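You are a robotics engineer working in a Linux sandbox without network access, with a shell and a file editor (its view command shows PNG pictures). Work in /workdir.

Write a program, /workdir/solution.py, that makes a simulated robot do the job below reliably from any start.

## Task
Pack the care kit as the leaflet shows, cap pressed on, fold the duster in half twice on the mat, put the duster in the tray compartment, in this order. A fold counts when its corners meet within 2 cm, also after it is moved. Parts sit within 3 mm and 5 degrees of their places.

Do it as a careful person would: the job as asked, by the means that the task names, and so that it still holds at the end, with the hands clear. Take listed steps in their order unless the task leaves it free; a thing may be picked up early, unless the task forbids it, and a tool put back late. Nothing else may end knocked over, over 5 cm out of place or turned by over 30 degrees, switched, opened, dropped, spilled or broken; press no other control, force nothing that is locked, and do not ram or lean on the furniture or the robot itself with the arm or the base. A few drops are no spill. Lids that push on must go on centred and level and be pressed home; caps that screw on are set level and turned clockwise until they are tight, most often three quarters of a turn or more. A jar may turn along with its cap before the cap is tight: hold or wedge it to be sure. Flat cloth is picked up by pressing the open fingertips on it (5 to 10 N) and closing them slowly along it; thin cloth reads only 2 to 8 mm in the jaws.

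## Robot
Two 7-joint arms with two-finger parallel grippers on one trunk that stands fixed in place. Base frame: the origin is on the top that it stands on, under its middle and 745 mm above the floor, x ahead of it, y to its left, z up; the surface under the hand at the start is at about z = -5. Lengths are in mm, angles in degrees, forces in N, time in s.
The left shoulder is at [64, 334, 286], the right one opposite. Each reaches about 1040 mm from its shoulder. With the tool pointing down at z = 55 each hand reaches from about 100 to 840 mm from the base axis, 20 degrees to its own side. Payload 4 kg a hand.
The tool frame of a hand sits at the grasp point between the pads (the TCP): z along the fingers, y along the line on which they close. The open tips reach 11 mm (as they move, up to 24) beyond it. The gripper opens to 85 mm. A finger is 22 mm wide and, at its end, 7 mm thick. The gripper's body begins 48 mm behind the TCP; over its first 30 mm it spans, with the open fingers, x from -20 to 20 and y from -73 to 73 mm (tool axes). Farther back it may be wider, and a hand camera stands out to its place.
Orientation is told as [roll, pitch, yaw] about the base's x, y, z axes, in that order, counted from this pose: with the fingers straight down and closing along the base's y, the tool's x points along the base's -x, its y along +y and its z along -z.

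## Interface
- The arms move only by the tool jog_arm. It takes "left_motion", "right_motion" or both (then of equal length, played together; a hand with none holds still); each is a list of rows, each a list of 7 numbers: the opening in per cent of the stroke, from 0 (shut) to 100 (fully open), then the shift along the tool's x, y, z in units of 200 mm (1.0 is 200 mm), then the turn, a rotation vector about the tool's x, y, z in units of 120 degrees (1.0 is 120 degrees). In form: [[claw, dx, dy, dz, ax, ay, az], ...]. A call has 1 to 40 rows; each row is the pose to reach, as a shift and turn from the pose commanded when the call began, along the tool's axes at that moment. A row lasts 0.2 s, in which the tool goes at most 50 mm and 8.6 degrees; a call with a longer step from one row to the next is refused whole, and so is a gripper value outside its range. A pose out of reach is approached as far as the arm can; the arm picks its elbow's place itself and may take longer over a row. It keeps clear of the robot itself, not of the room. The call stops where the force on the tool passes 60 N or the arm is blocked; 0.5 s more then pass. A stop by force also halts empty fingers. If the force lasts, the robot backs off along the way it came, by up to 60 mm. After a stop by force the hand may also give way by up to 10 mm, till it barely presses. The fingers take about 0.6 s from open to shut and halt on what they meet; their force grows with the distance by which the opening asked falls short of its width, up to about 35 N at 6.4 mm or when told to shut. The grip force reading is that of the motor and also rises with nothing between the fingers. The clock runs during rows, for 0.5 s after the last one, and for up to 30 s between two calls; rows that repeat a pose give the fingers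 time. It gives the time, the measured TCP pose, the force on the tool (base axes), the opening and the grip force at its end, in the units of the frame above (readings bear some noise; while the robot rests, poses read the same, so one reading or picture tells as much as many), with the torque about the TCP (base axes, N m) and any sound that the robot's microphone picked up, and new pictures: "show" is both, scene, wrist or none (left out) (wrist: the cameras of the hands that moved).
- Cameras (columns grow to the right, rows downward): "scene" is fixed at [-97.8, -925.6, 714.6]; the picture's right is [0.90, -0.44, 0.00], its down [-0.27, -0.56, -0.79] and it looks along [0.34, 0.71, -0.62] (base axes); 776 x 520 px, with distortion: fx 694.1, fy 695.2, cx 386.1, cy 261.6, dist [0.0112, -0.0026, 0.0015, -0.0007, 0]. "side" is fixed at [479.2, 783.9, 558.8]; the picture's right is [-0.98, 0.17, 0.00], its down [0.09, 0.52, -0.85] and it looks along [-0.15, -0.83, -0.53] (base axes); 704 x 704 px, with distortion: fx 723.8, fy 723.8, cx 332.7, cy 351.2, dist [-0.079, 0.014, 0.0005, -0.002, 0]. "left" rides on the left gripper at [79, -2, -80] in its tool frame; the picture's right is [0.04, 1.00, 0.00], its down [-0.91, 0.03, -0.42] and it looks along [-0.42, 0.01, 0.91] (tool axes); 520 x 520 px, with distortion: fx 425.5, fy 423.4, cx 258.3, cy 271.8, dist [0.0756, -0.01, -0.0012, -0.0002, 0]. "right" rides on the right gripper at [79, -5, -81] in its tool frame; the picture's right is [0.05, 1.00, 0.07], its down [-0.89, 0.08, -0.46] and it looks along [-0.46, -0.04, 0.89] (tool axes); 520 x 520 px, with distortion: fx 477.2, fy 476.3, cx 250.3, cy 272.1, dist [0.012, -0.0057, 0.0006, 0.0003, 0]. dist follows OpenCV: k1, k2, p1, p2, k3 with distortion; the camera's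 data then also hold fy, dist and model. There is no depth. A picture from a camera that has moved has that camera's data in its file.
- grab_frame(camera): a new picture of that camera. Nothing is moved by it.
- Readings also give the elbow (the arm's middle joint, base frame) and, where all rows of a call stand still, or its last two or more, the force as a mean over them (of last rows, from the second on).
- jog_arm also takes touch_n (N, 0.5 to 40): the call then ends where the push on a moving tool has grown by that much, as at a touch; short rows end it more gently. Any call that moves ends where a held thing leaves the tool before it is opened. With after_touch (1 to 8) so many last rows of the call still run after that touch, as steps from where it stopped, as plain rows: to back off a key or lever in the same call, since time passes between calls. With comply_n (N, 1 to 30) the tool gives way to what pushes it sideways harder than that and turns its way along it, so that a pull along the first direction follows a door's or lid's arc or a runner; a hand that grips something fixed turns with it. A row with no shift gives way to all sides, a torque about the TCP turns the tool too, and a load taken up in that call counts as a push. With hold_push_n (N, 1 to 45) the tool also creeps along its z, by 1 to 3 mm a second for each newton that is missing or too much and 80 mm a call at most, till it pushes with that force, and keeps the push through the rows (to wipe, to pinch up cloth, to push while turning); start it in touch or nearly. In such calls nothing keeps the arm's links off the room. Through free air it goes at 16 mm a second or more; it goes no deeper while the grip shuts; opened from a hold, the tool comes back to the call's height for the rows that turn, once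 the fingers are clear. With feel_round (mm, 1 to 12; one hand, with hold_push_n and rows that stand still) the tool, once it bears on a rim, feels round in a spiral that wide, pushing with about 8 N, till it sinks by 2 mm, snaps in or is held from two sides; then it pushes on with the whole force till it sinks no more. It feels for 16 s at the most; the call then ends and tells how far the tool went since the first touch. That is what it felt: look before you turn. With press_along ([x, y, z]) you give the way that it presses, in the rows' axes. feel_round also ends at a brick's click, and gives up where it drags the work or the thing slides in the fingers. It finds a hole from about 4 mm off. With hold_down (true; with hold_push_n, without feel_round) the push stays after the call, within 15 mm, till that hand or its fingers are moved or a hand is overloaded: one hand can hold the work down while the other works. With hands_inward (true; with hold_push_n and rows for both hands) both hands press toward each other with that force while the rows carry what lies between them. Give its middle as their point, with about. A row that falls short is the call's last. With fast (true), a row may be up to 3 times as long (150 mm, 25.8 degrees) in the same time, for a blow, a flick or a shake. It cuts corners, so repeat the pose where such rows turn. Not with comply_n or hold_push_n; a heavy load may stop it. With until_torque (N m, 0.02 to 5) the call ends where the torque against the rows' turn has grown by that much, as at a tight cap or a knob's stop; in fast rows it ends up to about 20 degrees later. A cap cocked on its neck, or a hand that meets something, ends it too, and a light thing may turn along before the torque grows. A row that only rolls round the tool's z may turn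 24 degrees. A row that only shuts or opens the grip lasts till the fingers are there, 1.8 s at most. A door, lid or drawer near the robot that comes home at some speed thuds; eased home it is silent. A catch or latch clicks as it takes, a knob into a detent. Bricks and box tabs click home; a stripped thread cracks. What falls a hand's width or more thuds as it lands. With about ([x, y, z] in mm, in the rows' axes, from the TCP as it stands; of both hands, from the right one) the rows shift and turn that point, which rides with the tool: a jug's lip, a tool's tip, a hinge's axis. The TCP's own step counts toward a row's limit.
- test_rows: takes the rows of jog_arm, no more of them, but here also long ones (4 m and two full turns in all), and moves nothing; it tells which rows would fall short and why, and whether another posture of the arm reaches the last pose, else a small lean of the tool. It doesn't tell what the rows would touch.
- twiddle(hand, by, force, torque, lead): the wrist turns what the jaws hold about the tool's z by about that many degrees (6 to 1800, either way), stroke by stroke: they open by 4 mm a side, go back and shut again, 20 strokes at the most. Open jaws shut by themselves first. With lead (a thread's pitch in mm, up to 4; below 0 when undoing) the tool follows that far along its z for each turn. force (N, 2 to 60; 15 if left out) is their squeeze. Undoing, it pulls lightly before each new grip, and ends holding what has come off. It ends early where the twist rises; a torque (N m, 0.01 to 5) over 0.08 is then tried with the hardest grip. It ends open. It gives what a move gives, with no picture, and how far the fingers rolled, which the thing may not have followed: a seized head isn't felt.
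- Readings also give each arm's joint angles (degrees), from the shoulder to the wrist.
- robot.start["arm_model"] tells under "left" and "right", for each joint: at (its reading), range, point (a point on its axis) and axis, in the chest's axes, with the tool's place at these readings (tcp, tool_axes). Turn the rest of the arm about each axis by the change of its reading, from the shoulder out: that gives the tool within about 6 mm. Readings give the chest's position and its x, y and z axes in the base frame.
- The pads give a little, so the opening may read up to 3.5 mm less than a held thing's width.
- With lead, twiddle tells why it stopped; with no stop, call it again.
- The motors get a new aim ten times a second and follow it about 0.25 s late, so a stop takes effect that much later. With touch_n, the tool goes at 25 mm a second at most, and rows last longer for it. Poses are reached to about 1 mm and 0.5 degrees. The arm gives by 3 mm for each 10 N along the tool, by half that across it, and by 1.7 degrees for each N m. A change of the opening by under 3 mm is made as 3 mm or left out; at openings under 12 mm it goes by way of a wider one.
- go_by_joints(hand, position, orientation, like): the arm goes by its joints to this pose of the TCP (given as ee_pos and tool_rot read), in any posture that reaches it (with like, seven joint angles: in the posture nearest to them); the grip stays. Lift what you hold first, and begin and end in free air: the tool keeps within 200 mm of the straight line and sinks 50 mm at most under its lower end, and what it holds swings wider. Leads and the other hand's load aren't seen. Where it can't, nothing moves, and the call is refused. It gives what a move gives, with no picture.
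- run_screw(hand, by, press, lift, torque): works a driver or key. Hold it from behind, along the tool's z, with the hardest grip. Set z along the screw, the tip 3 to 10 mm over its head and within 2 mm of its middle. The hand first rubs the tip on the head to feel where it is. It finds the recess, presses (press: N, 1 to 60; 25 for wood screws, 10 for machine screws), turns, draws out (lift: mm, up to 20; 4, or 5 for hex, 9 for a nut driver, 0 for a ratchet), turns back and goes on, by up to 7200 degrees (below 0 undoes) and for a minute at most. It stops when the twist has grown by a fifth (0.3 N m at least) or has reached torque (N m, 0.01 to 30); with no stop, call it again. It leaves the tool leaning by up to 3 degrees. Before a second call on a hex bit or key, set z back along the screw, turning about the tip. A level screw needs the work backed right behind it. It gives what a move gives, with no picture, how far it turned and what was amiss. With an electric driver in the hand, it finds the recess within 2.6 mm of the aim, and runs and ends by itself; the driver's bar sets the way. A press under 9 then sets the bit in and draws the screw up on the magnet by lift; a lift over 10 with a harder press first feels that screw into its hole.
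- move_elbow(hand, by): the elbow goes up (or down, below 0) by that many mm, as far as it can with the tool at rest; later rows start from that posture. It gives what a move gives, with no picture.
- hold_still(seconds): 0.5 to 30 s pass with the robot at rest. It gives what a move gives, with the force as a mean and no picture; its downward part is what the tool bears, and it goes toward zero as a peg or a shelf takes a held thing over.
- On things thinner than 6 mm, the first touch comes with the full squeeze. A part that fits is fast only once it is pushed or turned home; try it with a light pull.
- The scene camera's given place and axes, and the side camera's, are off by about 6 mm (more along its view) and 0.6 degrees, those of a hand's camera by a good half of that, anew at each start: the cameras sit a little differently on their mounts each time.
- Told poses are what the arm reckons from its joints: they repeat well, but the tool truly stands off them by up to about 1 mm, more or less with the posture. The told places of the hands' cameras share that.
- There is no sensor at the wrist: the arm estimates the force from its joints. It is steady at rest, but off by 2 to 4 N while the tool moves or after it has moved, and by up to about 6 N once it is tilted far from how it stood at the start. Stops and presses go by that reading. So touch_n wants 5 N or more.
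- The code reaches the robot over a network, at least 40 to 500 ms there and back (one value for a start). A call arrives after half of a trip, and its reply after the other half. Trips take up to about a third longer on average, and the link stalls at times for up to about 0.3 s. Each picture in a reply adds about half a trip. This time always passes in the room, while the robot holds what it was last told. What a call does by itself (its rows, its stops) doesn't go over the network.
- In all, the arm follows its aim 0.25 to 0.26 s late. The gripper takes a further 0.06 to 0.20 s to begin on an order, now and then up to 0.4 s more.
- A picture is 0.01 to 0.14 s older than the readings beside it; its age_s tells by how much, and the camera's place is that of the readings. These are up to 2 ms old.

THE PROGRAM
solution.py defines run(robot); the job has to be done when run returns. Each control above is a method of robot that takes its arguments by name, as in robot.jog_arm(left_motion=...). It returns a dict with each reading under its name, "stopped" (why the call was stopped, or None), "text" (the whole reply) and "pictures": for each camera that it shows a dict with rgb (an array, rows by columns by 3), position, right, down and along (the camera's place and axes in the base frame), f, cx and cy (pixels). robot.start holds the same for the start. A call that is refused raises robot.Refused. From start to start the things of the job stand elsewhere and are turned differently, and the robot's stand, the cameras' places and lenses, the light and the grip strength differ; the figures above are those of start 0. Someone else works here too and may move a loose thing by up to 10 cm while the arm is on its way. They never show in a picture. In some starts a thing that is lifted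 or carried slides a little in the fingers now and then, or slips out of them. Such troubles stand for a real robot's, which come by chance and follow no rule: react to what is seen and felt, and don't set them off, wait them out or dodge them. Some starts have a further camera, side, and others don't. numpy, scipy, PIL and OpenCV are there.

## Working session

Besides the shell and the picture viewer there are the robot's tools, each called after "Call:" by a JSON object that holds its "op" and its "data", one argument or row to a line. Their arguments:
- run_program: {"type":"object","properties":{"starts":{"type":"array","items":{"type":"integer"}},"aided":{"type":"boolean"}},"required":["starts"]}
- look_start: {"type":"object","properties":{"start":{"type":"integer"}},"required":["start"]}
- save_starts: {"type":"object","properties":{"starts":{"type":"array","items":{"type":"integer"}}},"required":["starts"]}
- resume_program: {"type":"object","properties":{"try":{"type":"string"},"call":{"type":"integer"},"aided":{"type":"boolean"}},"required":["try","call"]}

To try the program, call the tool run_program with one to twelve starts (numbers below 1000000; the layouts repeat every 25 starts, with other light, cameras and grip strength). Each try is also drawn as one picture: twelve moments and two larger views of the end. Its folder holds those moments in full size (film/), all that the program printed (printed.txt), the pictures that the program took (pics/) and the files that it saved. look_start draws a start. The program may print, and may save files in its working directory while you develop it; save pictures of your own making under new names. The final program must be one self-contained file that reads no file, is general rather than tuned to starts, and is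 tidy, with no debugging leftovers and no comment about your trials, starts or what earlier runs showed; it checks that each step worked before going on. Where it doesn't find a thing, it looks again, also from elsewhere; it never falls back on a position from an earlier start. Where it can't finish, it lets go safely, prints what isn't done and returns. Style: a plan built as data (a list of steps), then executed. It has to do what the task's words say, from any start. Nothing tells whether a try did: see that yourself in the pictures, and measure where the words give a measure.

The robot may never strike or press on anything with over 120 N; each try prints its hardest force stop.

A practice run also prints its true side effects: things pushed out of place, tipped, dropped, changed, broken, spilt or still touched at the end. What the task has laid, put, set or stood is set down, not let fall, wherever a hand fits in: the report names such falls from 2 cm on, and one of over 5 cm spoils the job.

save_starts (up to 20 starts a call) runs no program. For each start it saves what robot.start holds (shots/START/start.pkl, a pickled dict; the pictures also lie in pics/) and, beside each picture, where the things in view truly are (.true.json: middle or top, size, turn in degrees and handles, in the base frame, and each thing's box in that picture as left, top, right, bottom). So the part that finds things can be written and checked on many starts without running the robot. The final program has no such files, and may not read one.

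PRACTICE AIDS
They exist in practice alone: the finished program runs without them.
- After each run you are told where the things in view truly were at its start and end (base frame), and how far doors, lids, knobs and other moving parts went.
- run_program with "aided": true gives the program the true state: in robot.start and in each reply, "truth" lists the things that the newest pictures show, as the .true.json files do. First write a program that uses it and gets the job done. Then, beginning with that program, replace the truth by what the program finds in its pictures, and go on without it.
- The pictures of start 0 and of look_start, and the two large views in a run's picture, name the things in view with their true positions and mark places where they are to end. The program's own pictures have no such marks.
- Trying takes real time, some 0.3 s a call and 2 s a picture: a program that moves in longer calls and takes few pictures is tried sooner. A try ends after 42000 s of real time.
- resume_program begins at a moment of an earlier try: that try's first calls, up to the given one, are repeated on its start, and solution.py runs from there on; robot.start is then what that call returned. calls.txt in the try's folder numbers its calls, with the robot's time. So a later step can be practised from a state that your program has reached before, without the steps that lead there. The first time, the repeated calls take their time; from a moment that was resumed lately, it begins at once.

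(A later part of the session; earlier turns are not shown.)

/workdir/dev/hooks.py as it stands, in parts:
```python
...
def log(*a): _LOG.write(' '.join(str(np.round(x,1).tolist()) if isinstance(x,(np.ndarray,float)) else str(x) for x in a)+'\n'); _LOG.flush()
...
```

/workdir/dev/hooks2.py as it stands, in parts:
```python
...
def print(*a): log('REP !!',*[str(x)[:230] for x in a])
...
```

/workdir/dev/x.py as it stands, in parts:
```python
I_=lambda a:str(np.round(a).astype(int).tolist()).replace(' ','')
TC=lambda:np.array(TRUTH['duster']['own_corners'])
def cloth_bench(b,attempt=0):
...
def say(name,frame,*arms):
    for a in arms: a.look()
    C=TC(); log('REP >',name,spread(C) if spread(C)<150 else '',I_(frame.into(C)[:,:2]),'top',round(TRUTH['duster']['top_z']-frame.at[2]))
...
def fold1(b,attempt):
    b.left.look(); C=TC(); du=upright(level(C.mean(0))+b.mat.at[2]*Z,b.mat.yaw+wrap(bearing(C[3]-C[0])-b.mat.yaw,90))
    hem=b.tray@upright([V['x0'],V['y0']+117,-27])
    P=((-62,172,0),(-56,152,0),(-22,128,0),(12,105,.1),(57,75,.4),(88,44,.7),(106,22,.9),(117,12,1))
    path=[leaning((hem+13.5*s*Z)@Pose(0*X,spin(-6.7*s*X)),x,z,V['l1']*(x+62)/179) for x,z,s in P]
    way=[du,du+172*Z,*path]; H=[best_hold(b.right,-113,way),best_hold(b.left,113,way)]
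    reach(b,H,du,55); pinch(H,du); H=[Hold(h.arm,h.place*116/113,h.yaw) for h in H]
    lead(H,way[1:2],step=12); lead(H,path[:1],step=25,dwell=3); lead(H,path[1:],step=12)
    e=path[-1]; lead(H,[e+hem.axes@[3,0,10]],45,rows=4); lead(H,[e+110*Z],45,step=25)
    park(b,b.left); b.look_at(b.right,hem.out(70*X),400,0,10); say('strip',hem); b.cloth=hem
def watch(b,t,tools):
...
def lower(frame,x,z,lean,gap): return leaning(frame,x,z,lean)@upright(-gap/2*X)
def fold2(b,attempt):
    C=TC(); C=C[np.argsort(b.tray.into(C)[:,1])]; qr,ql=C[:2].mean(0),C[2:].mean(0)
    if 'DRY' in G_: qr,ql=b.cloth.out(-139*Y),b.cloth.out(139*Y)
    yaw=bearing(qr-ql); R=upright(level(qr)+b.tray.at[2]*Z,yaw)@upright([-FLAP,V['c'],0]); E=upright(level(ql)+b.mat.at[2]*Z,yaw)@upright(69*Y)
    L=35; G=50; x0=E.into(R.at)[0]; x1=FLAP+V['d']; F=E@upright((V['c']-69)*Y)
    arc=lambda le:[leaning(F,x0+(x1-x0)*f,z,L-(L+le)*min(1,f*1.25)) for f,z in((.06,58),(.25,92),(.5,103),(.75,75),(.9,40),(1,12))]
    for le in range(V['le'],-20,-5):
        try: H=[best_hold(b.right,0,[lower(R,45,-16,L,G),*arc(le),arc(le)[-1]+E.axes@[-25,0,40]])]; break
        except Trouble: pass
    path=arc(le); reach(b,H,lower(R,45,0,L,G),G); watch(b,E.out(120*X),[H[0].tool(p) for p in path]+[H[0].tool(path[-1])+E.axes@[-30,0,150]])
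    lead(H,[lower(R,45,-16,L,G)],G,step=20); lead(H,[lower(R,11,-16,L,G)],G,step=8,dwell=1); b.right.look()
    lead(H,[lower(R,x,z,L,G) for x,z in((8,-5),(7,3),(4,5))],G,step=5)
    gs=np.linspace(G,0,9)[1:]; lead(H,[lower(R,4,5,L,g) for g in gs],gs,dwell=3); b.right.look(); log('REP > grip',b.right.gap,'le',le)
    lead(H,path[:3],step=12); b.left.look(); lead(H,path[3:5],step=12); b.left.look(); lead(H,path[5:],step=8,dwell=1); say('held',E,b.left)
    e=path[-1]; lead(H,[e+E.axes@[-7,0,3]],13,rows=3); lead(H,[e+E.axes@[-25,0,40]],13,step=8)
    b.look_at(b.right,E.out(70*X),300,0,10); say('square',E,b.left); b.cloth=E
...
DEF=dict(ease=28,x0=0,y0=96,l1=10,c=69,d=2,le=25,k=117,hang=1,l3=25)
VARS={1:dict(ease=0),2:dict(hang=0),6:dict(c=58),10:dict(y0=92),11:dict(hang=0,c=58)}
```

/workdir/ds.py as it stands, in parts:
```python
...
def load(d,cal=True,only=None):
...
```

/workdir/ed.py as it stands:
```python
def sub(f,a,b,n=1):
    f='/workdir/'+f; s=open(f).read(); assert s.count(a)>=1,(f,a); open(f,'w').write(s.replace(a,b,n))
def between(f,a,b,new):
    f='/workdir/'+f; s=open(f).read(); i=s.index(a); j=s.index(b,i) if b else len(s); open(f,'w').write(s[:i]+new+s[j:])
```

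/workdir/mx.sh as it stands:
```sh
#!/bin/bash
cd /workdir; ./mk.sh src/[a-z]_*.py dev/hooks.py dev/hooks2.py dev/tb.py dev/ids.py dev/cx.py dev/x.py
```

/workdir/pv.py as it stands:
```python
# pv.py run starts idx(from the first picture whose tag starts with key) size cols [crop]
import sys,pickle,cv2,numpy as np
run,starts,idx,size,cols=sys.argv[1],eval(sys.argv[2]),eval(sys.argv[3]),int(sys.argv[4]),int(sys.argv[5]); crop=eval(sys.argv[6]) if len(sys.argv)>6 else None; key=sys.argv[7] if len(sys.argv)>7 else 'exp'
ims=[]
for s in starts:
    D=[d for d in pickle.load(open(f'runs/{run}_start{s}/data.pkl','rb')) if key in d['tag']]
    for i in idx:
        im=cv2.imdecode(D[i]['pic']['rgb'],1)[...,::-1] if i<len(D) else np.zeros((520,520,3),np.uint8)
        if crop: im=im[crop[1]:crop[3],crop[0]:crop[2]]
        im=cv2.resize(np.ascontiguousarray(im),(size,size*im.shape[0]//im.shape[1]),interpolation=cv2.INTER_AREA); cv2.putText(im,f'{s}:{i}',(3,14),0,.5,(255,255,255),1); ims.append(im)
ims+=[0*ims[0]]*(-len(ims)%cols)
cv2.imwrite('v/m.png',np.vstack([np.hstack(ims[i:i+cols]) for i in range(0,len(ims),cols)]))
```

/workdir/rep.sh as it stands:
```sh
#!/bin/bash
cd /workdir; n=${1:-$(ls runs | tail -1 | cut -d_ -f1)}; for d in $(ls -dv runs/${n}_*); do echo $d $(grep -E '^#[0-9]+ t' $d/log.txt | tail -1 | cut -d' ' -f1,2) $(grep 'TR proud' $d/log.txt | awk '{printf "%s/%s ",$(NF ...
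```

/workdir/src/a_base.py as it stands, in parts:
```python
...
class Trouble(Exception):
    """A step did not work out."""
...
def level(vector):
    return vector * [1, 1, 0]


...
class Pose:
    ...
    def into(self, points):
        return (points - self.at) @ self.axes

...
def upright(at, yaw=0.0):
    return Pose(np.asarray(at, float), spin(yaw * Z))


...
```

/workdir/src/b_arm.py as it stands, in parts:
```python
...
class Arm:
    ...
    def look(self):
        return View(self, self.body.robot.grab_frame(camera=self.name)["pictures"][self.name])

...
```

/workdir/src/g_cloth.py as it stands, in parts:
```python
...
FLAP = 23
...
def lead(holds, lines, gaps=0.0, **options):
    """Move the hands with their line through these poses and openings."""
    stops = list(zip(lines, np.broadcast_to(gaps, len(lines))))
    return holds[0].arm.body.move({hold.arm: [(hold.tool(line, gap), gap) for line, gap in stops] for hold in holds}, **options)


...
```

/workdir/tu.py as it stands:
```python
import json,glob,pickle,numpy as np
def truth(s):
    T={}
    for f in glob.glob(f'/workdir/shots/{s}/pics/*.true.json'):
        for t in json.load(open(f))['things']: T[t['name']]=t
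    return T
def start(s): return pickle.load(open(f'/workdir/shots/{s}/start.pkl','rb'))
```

View /workdir/v/m.png

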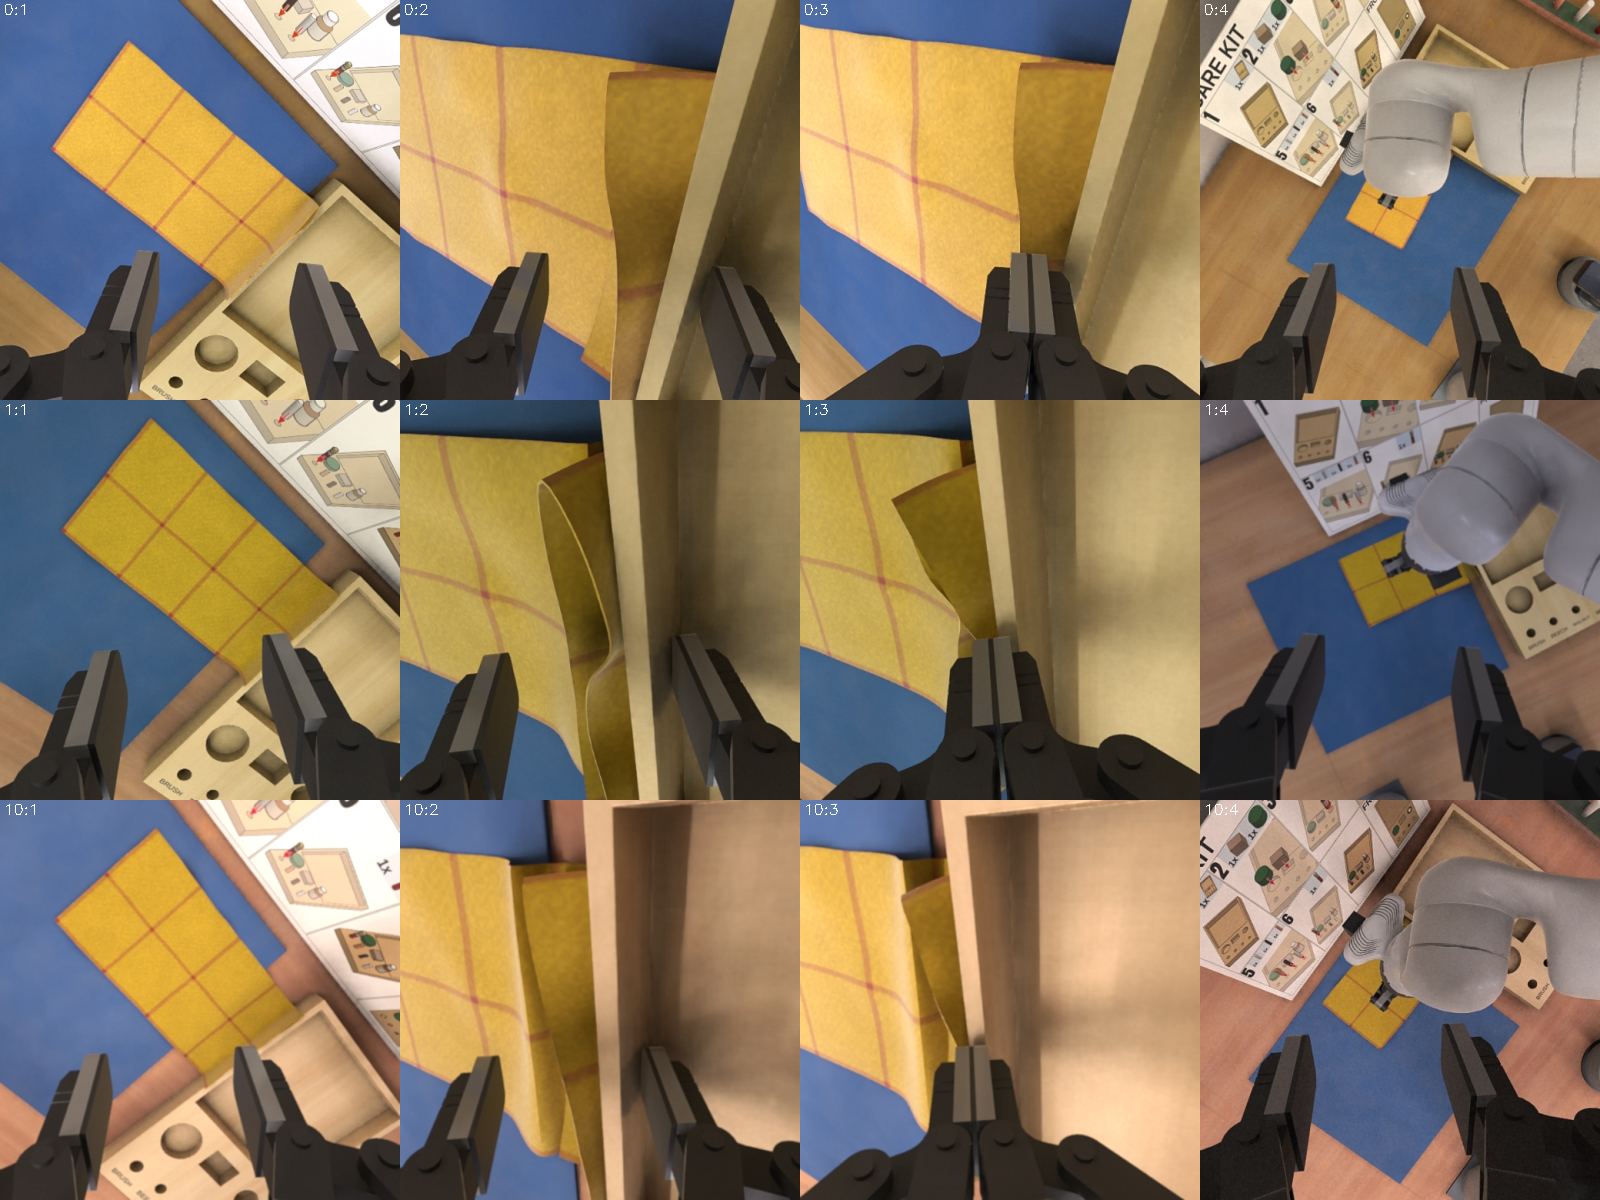

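```bash
cd /workdir && python3 - <<'F'
from ed import *
f='dev/x.py'
sub(f,"R=upright(level(qr)+b.tray.at[2]*Z,yaw)@upright([-FLAP,V['c'],0]);","R=b.tray@upright([b.tray.into(qr)[0]+V['c'],96,0],-90);")
sub(f,"lead(H,[lower(R,45,-16,L,G)],G,step=20); lead(H,[lower(R,11,-16,L,G)],G,step=8,dwell=1); b.right.look()","b.left.look(); lead(H,[lower(R,62,20,L,G),lower(R,62,-14,L,G)],G,step=20); lead(H,[lower(R,12,-14,L,G)],G,step=8,dwell=1); b.right.look()")
sub(f,"((8,-5),(7,3),(4,5))","((9,-5),(8,4),(2,7))")
sub(f,"lower(R,4,5,L,g)","lower(R,2,7,L,g)")
sub(f,"L=35; G=50","L=35; G=70")
sub(f,"VARS={1:dict(ease=0),2:dict(hang=0),6:dict(c=58),10:dict(y0=92),11:dict(hang=0,c=58)}","VARS={0:dict(y0=74),1:dict(y0=68),2:dict(y0=62,hang=0,d=6),6:dict(y0=56,d=12),11:dict(y0=68,hang=0,c=58)}")
F
./mx.sh; python3 dry.py '(0,1,2,6,11)' 2>/dev/null
```

```text
0 slack 3.3 [] 
1 slack -2.2 [] 
2 slack 5.1 [] 
6 slack 11.8 [] 
11 slack 9.0 [] 
```

Call:
{"op": "run_program", "data": {
  "starts": [0,1,2,6,11],
  "aided": true
}}

```text
start 0: the program ran to its end; ended at 123 s after 61 calls; force stops 0; side effects: none; picture: runs/046_start0/film.png
truly, at the start (base frame, mm): small wax tin middle [188.0, -312.0, 9.0], turned 12.0 degrees; cork block middle [263.0, -353.0, 12.0], turned -151.0 degrees; oil bottle middle [489.0, -401.0, 37.0], turned 14.0 degrees; wax brush middle [296.0, -426.0, 44.0], turned -85.0 degrees; beech wax stick middle [396.0, -418.0, 29.0], turned -85.0 degrees; walnut wax stick middle [446.0, -413.0, 29.0], turned -85.0 degrees; white wax stick middle [346.0, -422.0, 29.0], turned -85.0 degrees; bottle cap middle [341.0, -558.0, 4.0], turned 50.0 degrees; duster middle [384.0, 146.0, 0.0], its own corners [[222.0, 251.0, -1.0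], [274.0, -15.0, -1.0], [547.0, 39.0, -1.0], [495.0, 305.0, -1.0]], 99% lying open; mat top [373.0, 133.0, -2.0], turned -85.0 degrees; tray compartment top [469.0, -162.0, 1.0], turned -82.0 degrees; wooden tray middle [400.0, -171.0, 10.0], turned -82.0 degrees; leaflet middle [680.0, -34.0, 128.0], turned -85.0 degrees
truly, at the end (base frame, mm): small wax tin middle [188.0, -312.0, 9.0], turned 12.0 degrees; cork block middle [263.0, -353.0, 12.0], turned -151.0 degrees; oil bottle middle [489.0, -401.0, 37.0], turned 14.0 degrees; wax brush middle [296.0, -426.0, 44.0], turned -85.0 degrees; beech wax stick middle [396.0, -418.0, 29.0], turned -85.0 degrees; walnut wax stick middle [446.0, -413.0, 29.0], turned -85.0 degrees; white wax stick middle [346.0, -422.0, 29.0], turned -85.0 degrees; bottle cap middle [341.0, -558.0, 4.0], turned 50.0 degrees; duster middle [467.0, -130.0, 16.0], its own corners [[403.0, -99.0, 2.0], [399.0, -108.0, 2.0], [497.0, -42.0, -1.0], [451.0, -20.0, 26.0]], 33% lying open; mat top [373.0, 133.0, -2.0], turned -85.0 degrees; tray compartment top [469.0, -162.0, 1.0], turned -82.0 degrees; wooden tray middle [400.0, -171.0, 10.0], turned -82.0 degrees; leaflet middle [680.0, -34.0, 128.0], turned -85.0 degrees

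start 1: the program ran to its end; ended at 165 s after 61 calls; force stops 0; side effects: none; picture: runs/046_start1/film.png
truly, at the start (base frame, mm): small wax tin middle [361.0, -411.0, 13.0], turned 154.0 degrees; cork block middle [204.0, -286.0, 16.0], turned -180.0 degrees; oil bottle middle [379.0, -287.0, 41.0], turned -136.0 degrees; wax brush middle [241.0, -361.0, 48.0], turned -92.0 degrees; beech wax stick middle [391.0, -367.0, 33.0], turned -92.0 degrees; walnut wax stick middle [341.0, -365.0, 33.0], turned -92.0 degrees; white wax stick middle [291.0, -363.0, 33.0], turned -92.0 degrees; bottle cap middle [134.0, -371.0, 8.0], turned -102.0 degrees; duster middle [373.0, 199.0, 3.0], its own corners [[229.0, 327.0, 3.0], [240.0, 57.0, 3.0], [518.0, 69.0, 3.0], [506.0, 340.0, 3.0]], 99% lying open; mat top [386.0, 184.0, 2.0], turned -92.0 degrees; tray compartment top [447.0, -146.0, 5.0], turned -93.0 degrees; leaflet middle [667.0, -22.0, 132.0], turned -92.0 degrees; wooden tray middle [377.0, -143.0, 14.0], turned -93.0 degrees
truly, at the end (base frame, mm): small wax tin middle [361.0, -411.0, 13.0], turned 154.0 degrees; cork block middle [204.0, -286.0, 16.0], turned -180.0 degrees; oil bottle middle [379.0, -287.0, 41.0], turned -136.0 degrees; wax brush middle [241.0, -361.0, 48.0], turned -92.0 degrees; beech wax stick middle [391.0, -367.0, 33.0], turned -92.0 degrees; walnut wax stick middle [341.0, -365.0, 33.0], turned -92.0 degrees; white wax stick middle [291.0, -363.0, 33.0], turned -92.0 degrees; bottle cap middle [134.0, -371.0, 8.0], turned -102.0 degrees; duster middle [453.0, -114.0, 21.0], its own corners [[387.0, -76.0, 6.0], [403.0, -77.0, 6.0], [497.0, -11.0, 11.0], [435.0, -3.0, 23.0]], 34% lying open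; mat top [386.0, 184.0, 2.0], turned -92.0 degrees; tray compartment top [447.0, -147.0, 5.0], turned -93.0 degrees; wooden tray middle [377.0, -143.0, 14.0], turned -93.0 degrees; leaflet middle [667.0, -22.0, 132.0], turned -92.0 degrees

start 2: the program ran to its end; ended at 126 s after 62 calls; force stops 0; side effects: none; picture: runs/046_start2/film.png
truly, at the start (base frame, mm): small wax tin middle [345.0, -414.0, 9.0], turned 54.0 degrees; cork block middle [473.0, -327.0, 12.0], turned -104.0 degrees; oil bottle middle [171.0, -362.0, 37.0], turned 139.0 degrees; wax brush middle [299.0, -345.0, 44.0], turned -90.0 degrees; beech wax stick middle [349.0, -345.0, 29.0], turned -90.0 degrees; walnut wax stick middle [249.0, -345.0, 29.0], turned -90.0 degrees; white wax stick middle [399.0, -345.0, 29.0], turned -90.0 degrees; bottle cap middle [255.0, -433.0, 4.0], turned -122.0 degrees; duster middle [385.0, 226.0, 0.0], its own corners [[237.0, 350.0, -1.0], [257.0, 80.0, -1.0], [534.0, 101.0, -1.0], [514.0, 371.0, -1.0]], 99% lying open; mat top [374.0, 205.0, -2.0], turned -90.0 degrees; tray compartment top [446.0, -110.0, 1.0], turned -92.0 degrees; wooden tray middle [376.0, -107.0, 10.0], turned -92.0 degrees; leaflet middle [660.0, 20.0, 128.0], turned -91.0 degrees
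truly, at the end (base frame, mm): small wax tin middle [345.0, -414.0, 9.0], turned 54.0 degrees; cork block middle [473.0, -327.0, 12.0], turned -104.0 degrees; oil bottle middle [171.0, -362.0, 37.0], turned 139.0 degrees; wax brush middle [299.0, -345.0, 44.0], turned -90.0 degrees; beech wax stick middle [349.0, -345.0, 29.0], turned -90.0 degrees; walnut wax stick middle [249.0, -345.0, 29.0], turned -90.0 degrees; white wax stick middle [399.0, -345.0, 29.0], turned -90.0 degrees; bottle cap middle [255.0, -433.0, 4.0], turned -122.0 degrees; duster middle [443.0, -79.0, 13.0], its own corners [[359.0, -52.0, 2.0], [388.0, -44.0, 2.0], [398.0, -53.0, 2.0], [466.0, 38.0, 5.0]], 33% lying open; mat top [374.0, 205.0, -2.0], turned -90.0 degrees; tray compartment top [446.0, -110.0, 1.0], turned -92.0 degrees; wooden tray middle [376.0, -107.0, 10.0], turned -92.0 degrees; leaflet middle [660.0, 20.0, 128.0], turned -91.0 degrees

start 6: the program ran to its end; ended at 142 s after 60 calls; force stops 0; side effects: none; picture: runs/046_start6/film.png
truly, at the start (base frame, mm): small wax tin middle [123.0, -623.0, 7.0], turned -41.0 degrees; cork block middle [447.0, -633.0, 10.0], turned -60.0 degrees; oil bottle middle [256.0, -679.0, 35.0], turned -60.0 degrees; wax brush middle [383.0, -582.0, 42.0], turned -92.0 degrees; beech wax stick middle [233.0, -578.0, 27.0], turned -92.0 degrees; walnut wax stick middle [333.0, -581.0, 27.0], turned -92.0 degrees; white wax stick middle [283.0, -579.0, 27.0], turned -92.0 degrees; bottle cap middle [562.0, -585.0, 2.0], turned 167.0 degrees; duster middle [356.0, -42.0, -2.0], its own corners [[204.0, 78.0, -3.0], [231.0, -191.0, -3.0], [507.0, -164.0, -3.0], [481.0, 106.0, -3.0]], 99% lying open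; mat top [375.0, -32.0, -4.0], turned -92.0 degrees; tray compartment top [432.0, -381.0, -1.0], turned -93.0 degrees; leaflet middle [662.0, -246.0, 126.0], turned -92.0 degrees; wooden tray middle [362.0, -378.0, 8.0], turned -93.0 degrees
truly, at the end (base frame, mm): small wax tin middle [123.0, -623.0, 7.0], turned -41.0 degrees; cork block middle [447.0, -633.0, 10.0], turned -60.0 degrees; oil bottle middle [256.0, -679.0, 35.0], turned -60.0 degrees; wax brush middle [383.0, -582.0, 42.0], turned -92.0 degrees; beech wax stick middle [233.0, -578.0, 27.0], turned -92.0 degrees; walnut wax stick middle [333.0, -581.0, 27.0], turned -92.0 degrees; white wax stick middle [283.0, -579.0, 27.0], turned -92.0 degrees; bottle cap middle [562.0, -585.0, 2.0], turned 167.0 degrees; duster middle [438.0, -354.0, 10.0], its own corners [[356.0, -325.0, 11.0], [378.0, -287.0, 5.0], [442.0, -237.0, 10.0], [494.0, -265.0, 36.0]], 35% lying open; mat top [375.0, -32.0, -4.0], turned -92.0 degrees; tray compartment top [432.0, -381.0, -1.0], turned -93.0 degrees; wooden tray middle [362.0, -378.0, 8.0], turned -93.0 degrees; leaflet middle [662.0, -246.0, 126.0], turned -92.0 degrees

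start 11: the program ran to its end; ended at 130 s after 61 calls; force stops 0; side effects: none; picture: runs/046_start11/film.png
truly, at the start (base frame, mm): small wax tin middle [157.0, -412.0, 13.0], turned -25.0 degrees; cork block middle [260.0, -516.0, 16.0], turned -180.0 degrees; oil bottle middle [401.0, -535.0, 41.0], turned -59.0 degrees; wax brush middle [425.0, -431.0, 48.0], turned -86.0 degrees; beech wax stick middle [375.0, -435.0, 33.0], turned -86.0 degrees; walnut wax stick middle [276.0, -442.0, 33.0], turned -86.0 degrees; white wax stick middle [325.0, -439.0, 33.0], turned -86.0 degrees; bottle cap middle [596.0, -407.0, 7.0], turned 150.0 degrees; duster middle [351.0, 134.0, 3.0], its own corners [[195.0, 248.0, 2.0], [233.0, -20.0, 2.0], [508.0, 19.0, 2.0], [470.0, 287.0, 2.0]], 99% lying open; mat top [358.0, 116.0, 2.0], turned -86.0 degrees; tray compartment top [445.0, -186.0, 5.0], turned -86.0 degrees; wooden tray middle [375.0, -191.0, 14.0], turned -86.0 degrees; leaflet middle [666.0, -66.0, 131.0], turned -86.0 degrees
truly, at the end (base frame, mm): small wax tin middle [157.0, -412.0, 13.0], turned -25.0 degrees; cork block middle [260.0, -516.0, 16.0], turned -180.0 degrees; oil bottle middle [401.0, -535.0, 41.0], turned -59.0 degrees; wax brush middle [425.0, -431.0, 48.0], turned -86.0 degrees; beech wax stick middle [375.0, -435.0, 33.0], turned -86.0 degrees; walnut wax stick middle [276.0, -442.0, 33.0], turned -86.0 degrees; white wax stick middle [325.0, -439.0, 33.0], turned -86.0 degrees; bottle cap middle [596.0, -407.0, 7.0], turned 150.0 degrees; duster middle [430.0, -159.0, 18.0], its own corners [[403.0, -113.0, 10.0], [403.0, -114.0, 9.0], [395.0, -137.0, 5.0], [329.0, -77.0, 38.0]], 30% lying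 open; mat top [358.0, 116.0, 2.0], turned -86.0 degrees; tray compartment top [445.0, -186.0, 5.0], turned -86.0 degrees; wooden tray middle [375.0, -191.0, 14.0], turned -86.0 degrees; leaflet middle [666.0, -66.0, 131.0], turned -86.0 degrees
```

```bash
cd /workdir && ./rep.sh; python3 pv.py 046 '(0,1,2,6,11)' '(1,3,4,7,8)' 300 5 None fold
```

```text
runs/046_start0 #60 t122.5
> V ('y0', 74)
> grip 2.0 2.0
> strip  [[-4,137],[-4,-128],[4,-127],[-4,132]] top 32
> grip 0.0 le 25
> held  [[-2,-69],[256,-72],[255,-66],[2,-69]] top 33
> square  [[-2,-69],[256,-72],[255,-66],[2,-69]] top 33
> grip 1.6
> final 118 [[-11,-57],[-2,-62],[-54,44],[-82,2]] top 48
runs/046_start1 #60 t164.1
> V ('y0', 68)
> grip 1.9 1.9
> strip  [[-5,136],[-2,-128],[6,-127],[-5,133]] top 31
> grip 0.0 le 15
> held  [[-1,-69],[255,-71],[256,-63],[1,-69]] top 31
> square  [[-1,-69],[255,-71],[256,-63],[1,-69]] top 31
> grip 1.9
> final 128 [[-6,-64],[-6,-48],[-76,43],[-81,-19]] top 60
runs/046_start2 #61 t125.4
> V ('y0', 62) ('hang', 0) ('d', 6)
> grip 2.0 2.0
> strip  [[-4,136],[-1,-125],[7,-130],[-4,131]] top 34
> grip 0.0 le 10
> held  [[-1,-69],[253,-71],[256,-62],[2,-69]] top 31
> square  [[-1,-69],[253,-71],[256,-62],[2,-69]] top 31
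> grip 1.5
> final 140 [[6,-89],[-3,-60],[6,-50],[-88,15]] top 56
runs/046_start6 #59 t142.0
> V ('y0', 56) ('d', 12)
> grip 2.0 2.0
> strip  [[-4,137],[-2,-131],[37,-130],[-2,131]] top 31
> grip 0.0 le 25
> held  [[-3,-69],[259,-88],[260,-49],[3,-68]] top 32
> square  [[-3,-69],[259,-88],[260,-49],[3,-68]] top 32
> grip 2.0
> final  [[9,-79],[-30,-59],[-83,2],[-58,56]] top 39
runs/046_start11 #60 t129.9
> V ('y0', 68) ('hang', 0) ('c', 58)
> grip 2.0 2.0
> strip  [[-6,135],[-3,-128],[7,-128],[-5,131]] top 33
> grip 0.0 le 25
> held  [[-2,-69],[253,-73],[255,-63],[2,-69]] top 31
> square  [[-2,-69],[253,-73],[255,-63],[2,-69]] top 31
> grip 1.6
> final 95 [[-15,-37],[-14,-37],[9,-46],[-56,-108]] top 58
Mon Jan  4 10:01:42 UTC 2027
```

View /workdir/v/m.png

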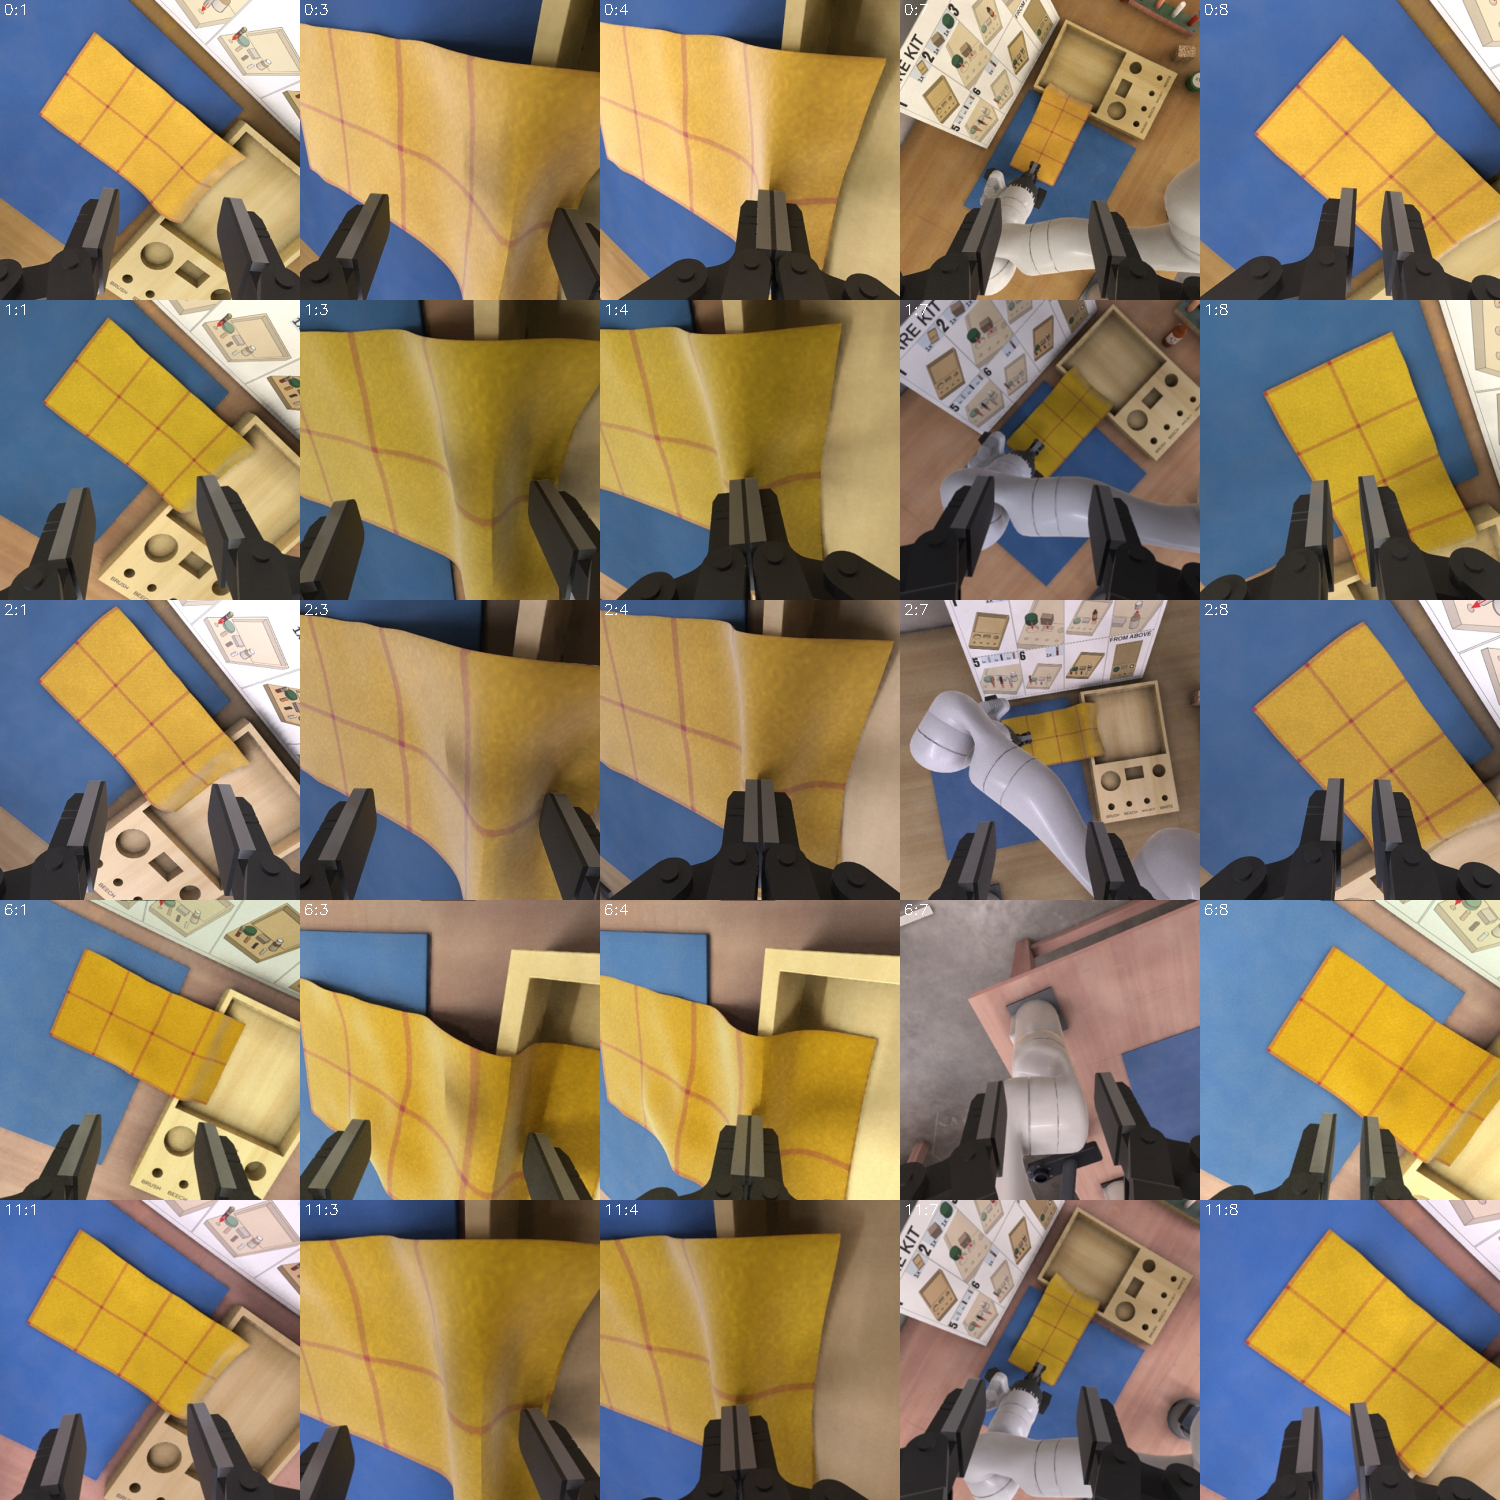

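```bash
cd /workdir && cat > cz.py <<'F'
# cz.py run starts idx : duster corners in the tray frame
import sys,pickle,numpy as np
for s in eval(sys.argv[2]):
    D=[d for d in pickle.load(open(f'runs/{sys.argv[1]}_start{s}/data.pkl','rb')) if (sys.argv[4] if len(sys.argv)>4 else 'fold') in d['tag']]
    S=pickle.load(open(f'runs/{sys.argv[1]}_start{s}/states.pkl','rb')); at,ax=list(S.values())[-1]['tray']
    for i in eval(sys.argv[3]):
        t=[t for t in D[i]['truth'] if t['name']=='duster']
        if t: print(s,i,str(np.round((np.array(t[0]['own_corners'])-at)@ax).astype(int).tolist()).replace(' ',''))
F
python3 cz.py 046 '(0,1,2,6,11)' '(1,)'; python3 cz.py 045 '(0,10)' '(1,)'; python3 pv.py 046 '(0,1)' '(1,2,3)' 500 3 None fold
```

```text
0 1 [[-4,328,-25],[-4,63,-13],[4,64,-23],[-4,323,-26]]
1 1 [[-5,321,-25],[-2,57,-17],[6,58,-23],[-5,318,-26]]
2 1 [[-4,315,-25],[-1,54,-22],[7,49,-23],[-4,310,-26]]
6 1 [[-4,310,-25],[-2,42,-23],[37,43,-23],[-2,304,-26]]
11 1 [[-6,320,-26],[-3,57,-18],[7,57,-24],[-5,316,-27]]
0 1 [[-5,349,-25],[-2,101,9],[4,101,9],[-4,347,-26]]
10 1 [[-3,345,-25],[2,101,8],[2,100,6],[-3,344,-26]]
```

View /workdir/v/m.png

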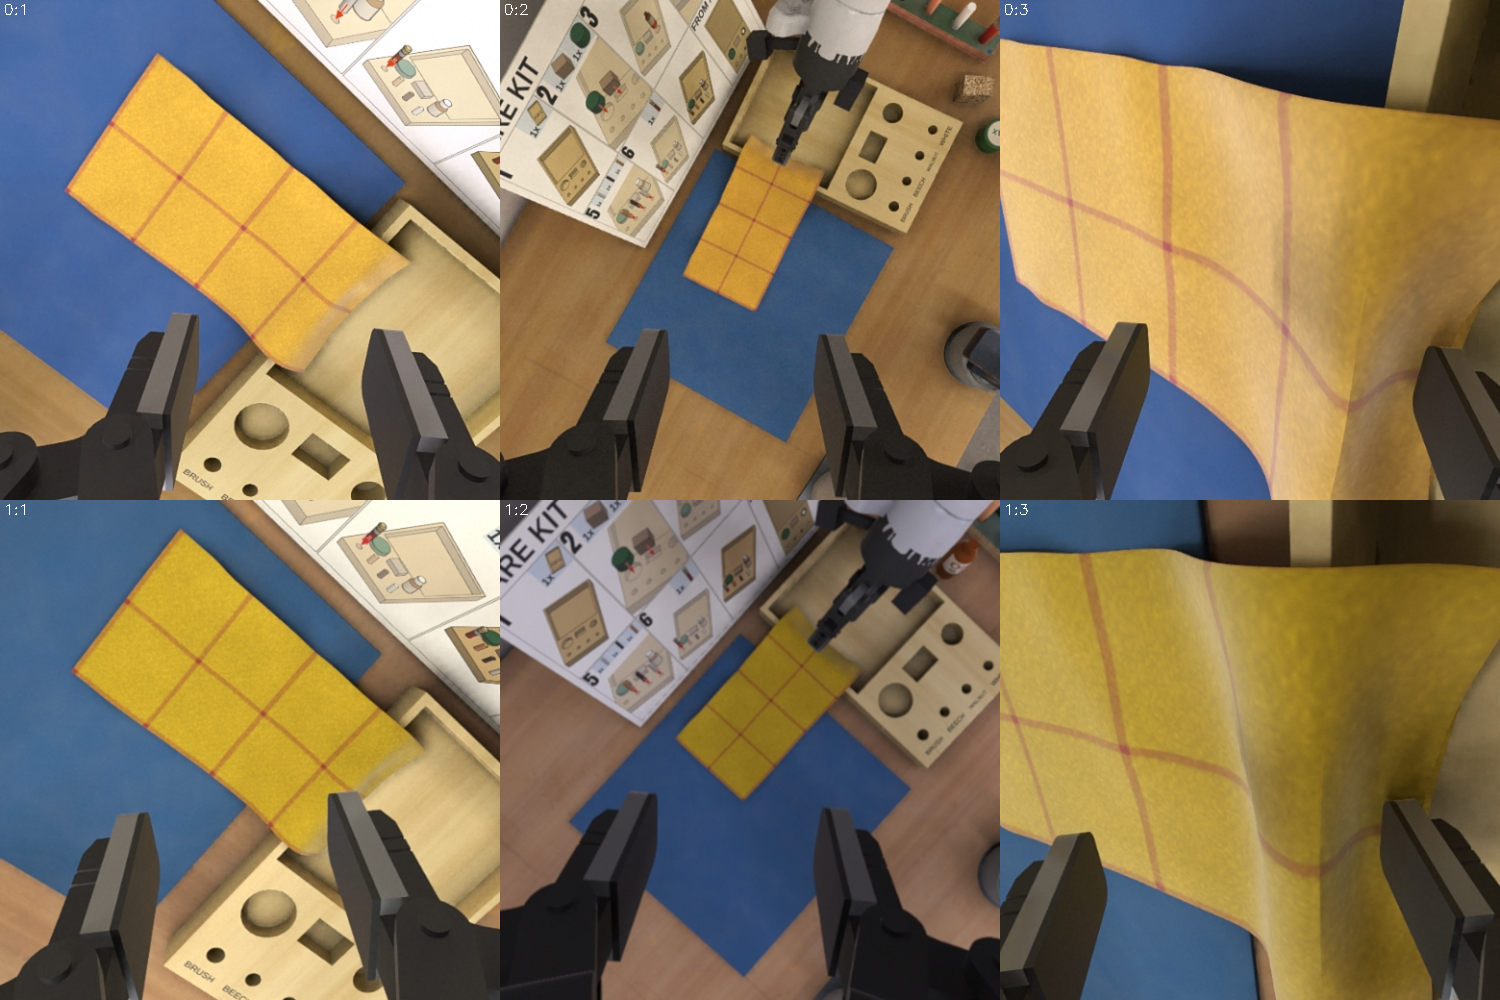

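```bash
cd /workdir && python3 - <<'F'
from ed import *
f='dev/x.py'
sub(f,"lead(H,way[1:2],step=12); lead(H,path[:1]","""lead(H,way[1:2],step=12); o=[]
    for y in (90,86,82,78):
        pp=[p+hem.axes@[0,y-V['y0'],0] for p in path]; lead(H,pp[:1],step=25,dwell=3); lead(H,pp[1:],step=12,dwell=12); b.right.look(); b.left.look()
        C=b.tray.into(TC()); o+=[y,I_(C[np.argsort(C[:,1])[:2],1:])]; lead(H,[pp[3]+15*Z,pp[2]+45*Z],step=15)
    log('REP > scan',*o); lead(H,path[:1]""")
sub(f,"say('strip',hem);","log('REP > strip',I_(b.tray.into(TC())));")
sub(f,"lower(R,62,-14,L,G)],G,step=20); lead(H,[lower(R,12,-14,L,G)]","lower(R,62,-17,L,G)],G,step=20); lead(H,[lower(R,12,-17,L,G)]")
sub(f,"log('REP > grip',b.right.gap,'le',le)","log('REP > grip',b.right.gap,'le',le)\n    if b.right.gap<.5: raise Trouble('empty')")
sub(f,"VARS={0:dict(y0=74),1:dict(y0=68),2:dict(y0=62,hang=0,d=6),6:dict(y0=56,d=12),11:dict(y0=68,hang=0,c=58)}","VARS={0:dict(y0=80),2:dict(y0=83,hang=0),6:dict(y0=86),11:dict(y0=88,hang=0)}")
F
./mx.sh; python3 dry.py '(0,)' 2>/dev/null
```

```text
0 slack 0.8 [] 
```

Call:
{"op": "run_program", "data": {
  "starts": [0,2,6,11],
  "aided": true
}}

```text
start 0: the program ran to its end; ended at 181 s after 81 calls; force stops 0; side effects: none; picture: runs/047_start0/film.png
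truly, at the start (base frame, mm): small wax tin middle [188.0, -312.0, 9.0], turned 12.0 degrees; cork block middle [263.0, -353.0, 12.0], turned -151.0 degrees; oil bottle middle [489.0, -401.0, 37.0], turned 14.0 degrees; wax brush middle [296.0, -426.0, 44.0], turned -85.0 degrees; beech wax stick middle [396.0, -418.0, 29.0], turned -85.0 degrees; walnut wax stick middle [446.0, -413.0, 29.0], turned -85.0 degrees; white wax stick middle [346.0, -422.0, 29.0], turned -85.0 degrees; bottle cap middle [341.0, -558.0, 4.0], turned 50.0 degrees; duster middle [384.0, 146.0, 0.0], its own corners [[222.0, 251.0, -1.0], [274.0, -15.0, -1.0], [547.0, 39.0, -1.0], [495.0, 305.0, -1.0]], 99% lying open; mat top [373.0, 133.0, -2.0], turned -85.0 degrees; tray compartment top [469.0, -162.0, 1.0], turned -82.0 degrees; wooden tray middle [400.0, -171.0, 10.0], turned -82.0 degrees; leaflet middle [680.0, -34.0, 128.0], turned -85.0 degrees
truly, at the end (base frame, mm): small wax tin middle [188.0, -312.0, 9.0], turned 12.0 degrees; cork block middle [263.0, -353.0, 12.0], turned -151.0 degrees; oil bottle middle [489.0, -401.0, 37.0], turned 14.0 degrees; wax brush middle [296.0, -426.0, 44.0], turned -85.0 degrees; beech wax stick middle [396.0, -418.0, 29.0], turned -85.0 degrees; walnut wax stick middle [446.0, -413.0, 29.0], turned -85.0 degrees; white wax stick middle [346.0, -422.0, 29.0], turned -85.0 degrees; bottle cap middle [341.0, -558.0, 4.0], turned 50.0 degrees; duster middle [468.0, -164.0, 5.0], its own corners [[401.0, -82.0, 2.0], [401.0, -115.0, 4.0], [402.0, -117.0, 5.0], [397.0, -101.0, 2.0]], 28% lying open; mat top [373.0, 133.0, -2.0], turned -85.0 degrees; tray compartment top [470.0, -162.0, 1.0], turned -82.0 degrees; wooden tray middle [400.0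, -172.0, 10.0], turned -82.0 degrees; leaflet middle [680.0, -34.0, 128.0], turned -85.0 degrees

start 2: the program ran to its end; ended at 136 s after 55 calls; force stops 0; side effects: none; picture: runs/047_start2/film.png
truly, at the start (base frame, mm): small wax tin middle [345.0, -414.0, 9.0], turned 54.0 degrees; cork block middle [473.0, -327.0, 12.0], turned -104.0 degrees; oil bottle middle [171.0, -362.0, 37.0], turned 139.0 degrees; wax brush middle [299.0, -345.0, 44.0], turned -90.0 degrees; beech wax stick middle [349.0, -345.0, 29.0], turned -90.0 degrees; walnut wax stick middle [249.0, -345.0, 29.0], turned -90.0 degrees; white wax stick middle [399.0, -345.0, 29.0], turned -90.0 degrees; bottle cap middle [255.0, -433.0, 4.0], turned -122.0 degrees; duster middle [385.0, 226.0, 0.0], its own corners [[237.0, 350.0, -1.0], [257.0, 80.0, -1.0], [534.0, 101.0, -1.0], [514.0, 371.0, -1.0]], 99% lying open; mat top [374.0, 205.0, -2.0], turned -90.0 degrees; tray compartment top [446.0, -110.0, 1.0], turned -92.0 degrees; wooden tray middle [376.0, -107.0, 10.0], turned -92.0 degrees; leaflet middle [660.0, 20.0, 128.0], turned -91.0 degrees
truly, at the end (base frame, mm): small wax tin middle [345.0, -414.0, 9.0], turned 54.0 degrees; cork block middle [473.0, -327.0, 12.0], turned -104.0 degrees; oil bottle middle [171.0, -362.0, 37.0], turned 139.0 degrees; wax brush middle [299.0, -345.0, 44.0], turned -90.0 degrees; beech wax stick middle [349.0, -345.0, 29.0], turned -90.0 degrees; walnut wax stick middle [249.0, -345.0, 29.0], turned -90.0 degrees; white wax stick middle [399.0, -345.0, 29.0], turned -90.0 degrees; bottle cap middle [255.0, -433.0, 4.0], turned -122.0 degrees; duster middle [446.0, 95.0, 1.0], its own corners [[383.0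, 229.0, 0.0], [382.0, 33.0, 8.0], [383.0, 26.0, 19.0], [383.0, 227.0, -1.0]], 44% lying open; mat top [374.0, 205.0, -2.0], turned -90.0 degrees; tray compartment top [446.0, -110.0, 1.0], turned -92.0 degrees; wooden tray middle [376.0, -107.0, 10.0], turned -92.0 degrees; leaflet middle [660.0, 20.0, 128.0], turned -91.0 degrees

start 6: the program ran to its end; ended at 156 s after 54 calls; force stops 0; side effects: ck duster is still touched; picture: runs/047_start6/film.png
truly, at the start (base frame, mm): small wax tin middle [123.0, -623.0, 7.0], turned -41.0 degrees; cork block middle [447.0, -633.0, 10.0], turned -60.0 degrees; oil bottle middle [256.0, -679.0, 35.0], turned -60.0 degrees; wax brush middle [383.0, -582.0, 42.0], turned -92.0 degrees; beech wax stick middle [233.0, -578.0, 27.0], turned -92.0 degrees; walnut wax stick middle [333.0, -581.0, 27.0], turned -92.0 degrees; white wax stick middle [283.0, -579.0, 27.0], turned -92.0 degrees; bottle cap middle [562.0, -585.0, 2.0], turned 167.0 degrees; duster middle [356.0, -42.0, -2.0], its own corners [[204.0, 78.0, -3.0], [231.0, -191.0, -3.0], [507.0, -164.0, -3.0], [481.0, 106.0, -3.0]], 99% lying open; mat top [375.0, -32.0, -4.0], turned -92.0 degrees; tray compartment top [432.0, -381.0, -1.0], turned -93.0 degrees; leaflet middle [662.0, -246.0, 126.0], turned -92.0 degrees; wooden tray middle [362.0, -378.0, 8.0], turned -93.0 degrees
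truly, at the end (base frame, mm): small wax tin middle [123.0, -623.0, 7.0], turned -41.0 degrees; cork block middle [447.0, -633.0, 10.0], turned -60.0 degrees; oil bottle middle [256.0, -679.0, 35.0], turned -60.0 degrees; wax brush middle [383.0, -582.0, 42.0], turned -92.0 degrees; beech wax stick middle [233.0, -578.0, 27.0], turned -92.0 degrees; walnut wax stick middle [333.0, -581.0, 27.0], turned -92.0 degrees; white wax stick middle [283.0, -579.0, 27.0], turned -92.0 degrees; bottle cap middle [562.0, -585.0, 2.0], turned 167.0 degrees; duster middle [434.0, -176.0, 0.0], its own corners [[376.0, -37.0, -2.0], [368.0, -274.0, 40.0], [370.0, -275.0, 39.0], [376.0, -39.0, -3.0]], 45% lying open; mat top [375.0, -32.0, -4.0], turned -92.0 degrees; tray compartment top [432.0, -381.0, -1.0], turned -93.0 degrees; wooden tray middle [362.0, -378.0, 8.0], turned -93.0 degrees; leaflet middle [662.0, -246.0, 126.0], turned -92.0 degrees

start 11: the program ran to its end; ended at 193 s after 81 calls; force stops 0; side effects: none; picture: runs/047_start11/film.png
truly, at the start (base frame, mm): small wax tin middle [157.0, -412.0, 13.0], turned -25.0 degrees; cork block middle [260.0, -516.0, 16.0], turned -180.0 degrees; oil bottle middle [401.0, -535.0, 41.0], turned -59.0 degrees; wax brush middle [425.0, -431.0, 48.0], turned -86.0 degrees; beech wax stick middle [375.0, -435.0, 33.0], turned -86.0 degrees; walnut wax stick middle [276.0, -442.0, 33.0], turned -86.0 degrees; white wax stick middle [325.0, -439.0, 33.0], turned -86.0 degrees; bottle cap middle [596.0, -407.0, 7.0], turned 150.0 degrees; duster middle [351.0, 134.0, 3.0], its own corners [[195.0, 248.0, 2.0], [233.0, -20.0, 2.0], [508.0, 19.0, 2.0], [470.0, 287.0, 2.0]], 99% lying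 open; mat top [358.0, 116.0, 2.0], turned -86.0 degrees; tray compartment top [445.0, -186.0, 5.0], turned -86.0 degrees; wooden tray middle [375.0, -191.0, 14.0], turned -86.0 degrees; leaflet middle [666.0, -66.0, 131.0], turned -86.0 degrees
truly, at the end (base frame, mm): small wax tin middle [157.0, -412.0, 13.0], turned -25.0 degrees; cork block middle [260.0, -516.0, 16.0], turned -180.0 degrees; oil bottle middle [401.0, -535.0, 41.0], turned -59.0 degrees; wax brush middle [425.0, -431.0, 48.0], turned -86.0 degrees; beech wax stick middle [375.0, -435.0, 33.0], turned -86.0 degrees; walnut wax stick middle [276.0, -442.0, 33.0], turned -86.0 degrees; white wax stick middle [325.0, -439.0, 33.0], turned -86.0 degrees; bottle cap middle [596.0, -407.0, 7.0], turned 150.0 degrees; duster middle [422.0, 39.0, 6.0], its own corners [[348.0, 149.0, 3.0], [388.0, 19.0, 4.0], [358.0, 20.0, 4.0], [352.0, 148.0, 2.0]], 36% lying open; mat top [358.0, 116.0, 2.0], turned -86.0 degrees; tray compartment top [445.0, -186.0, 5.0], turned -86.0 degrees; wooden tray middle [375.0, -191.0, 14.0], turned -86.0 degrees; leaflet middle [666.0, -66.0, 131.0], turned -86.0 degrees
```

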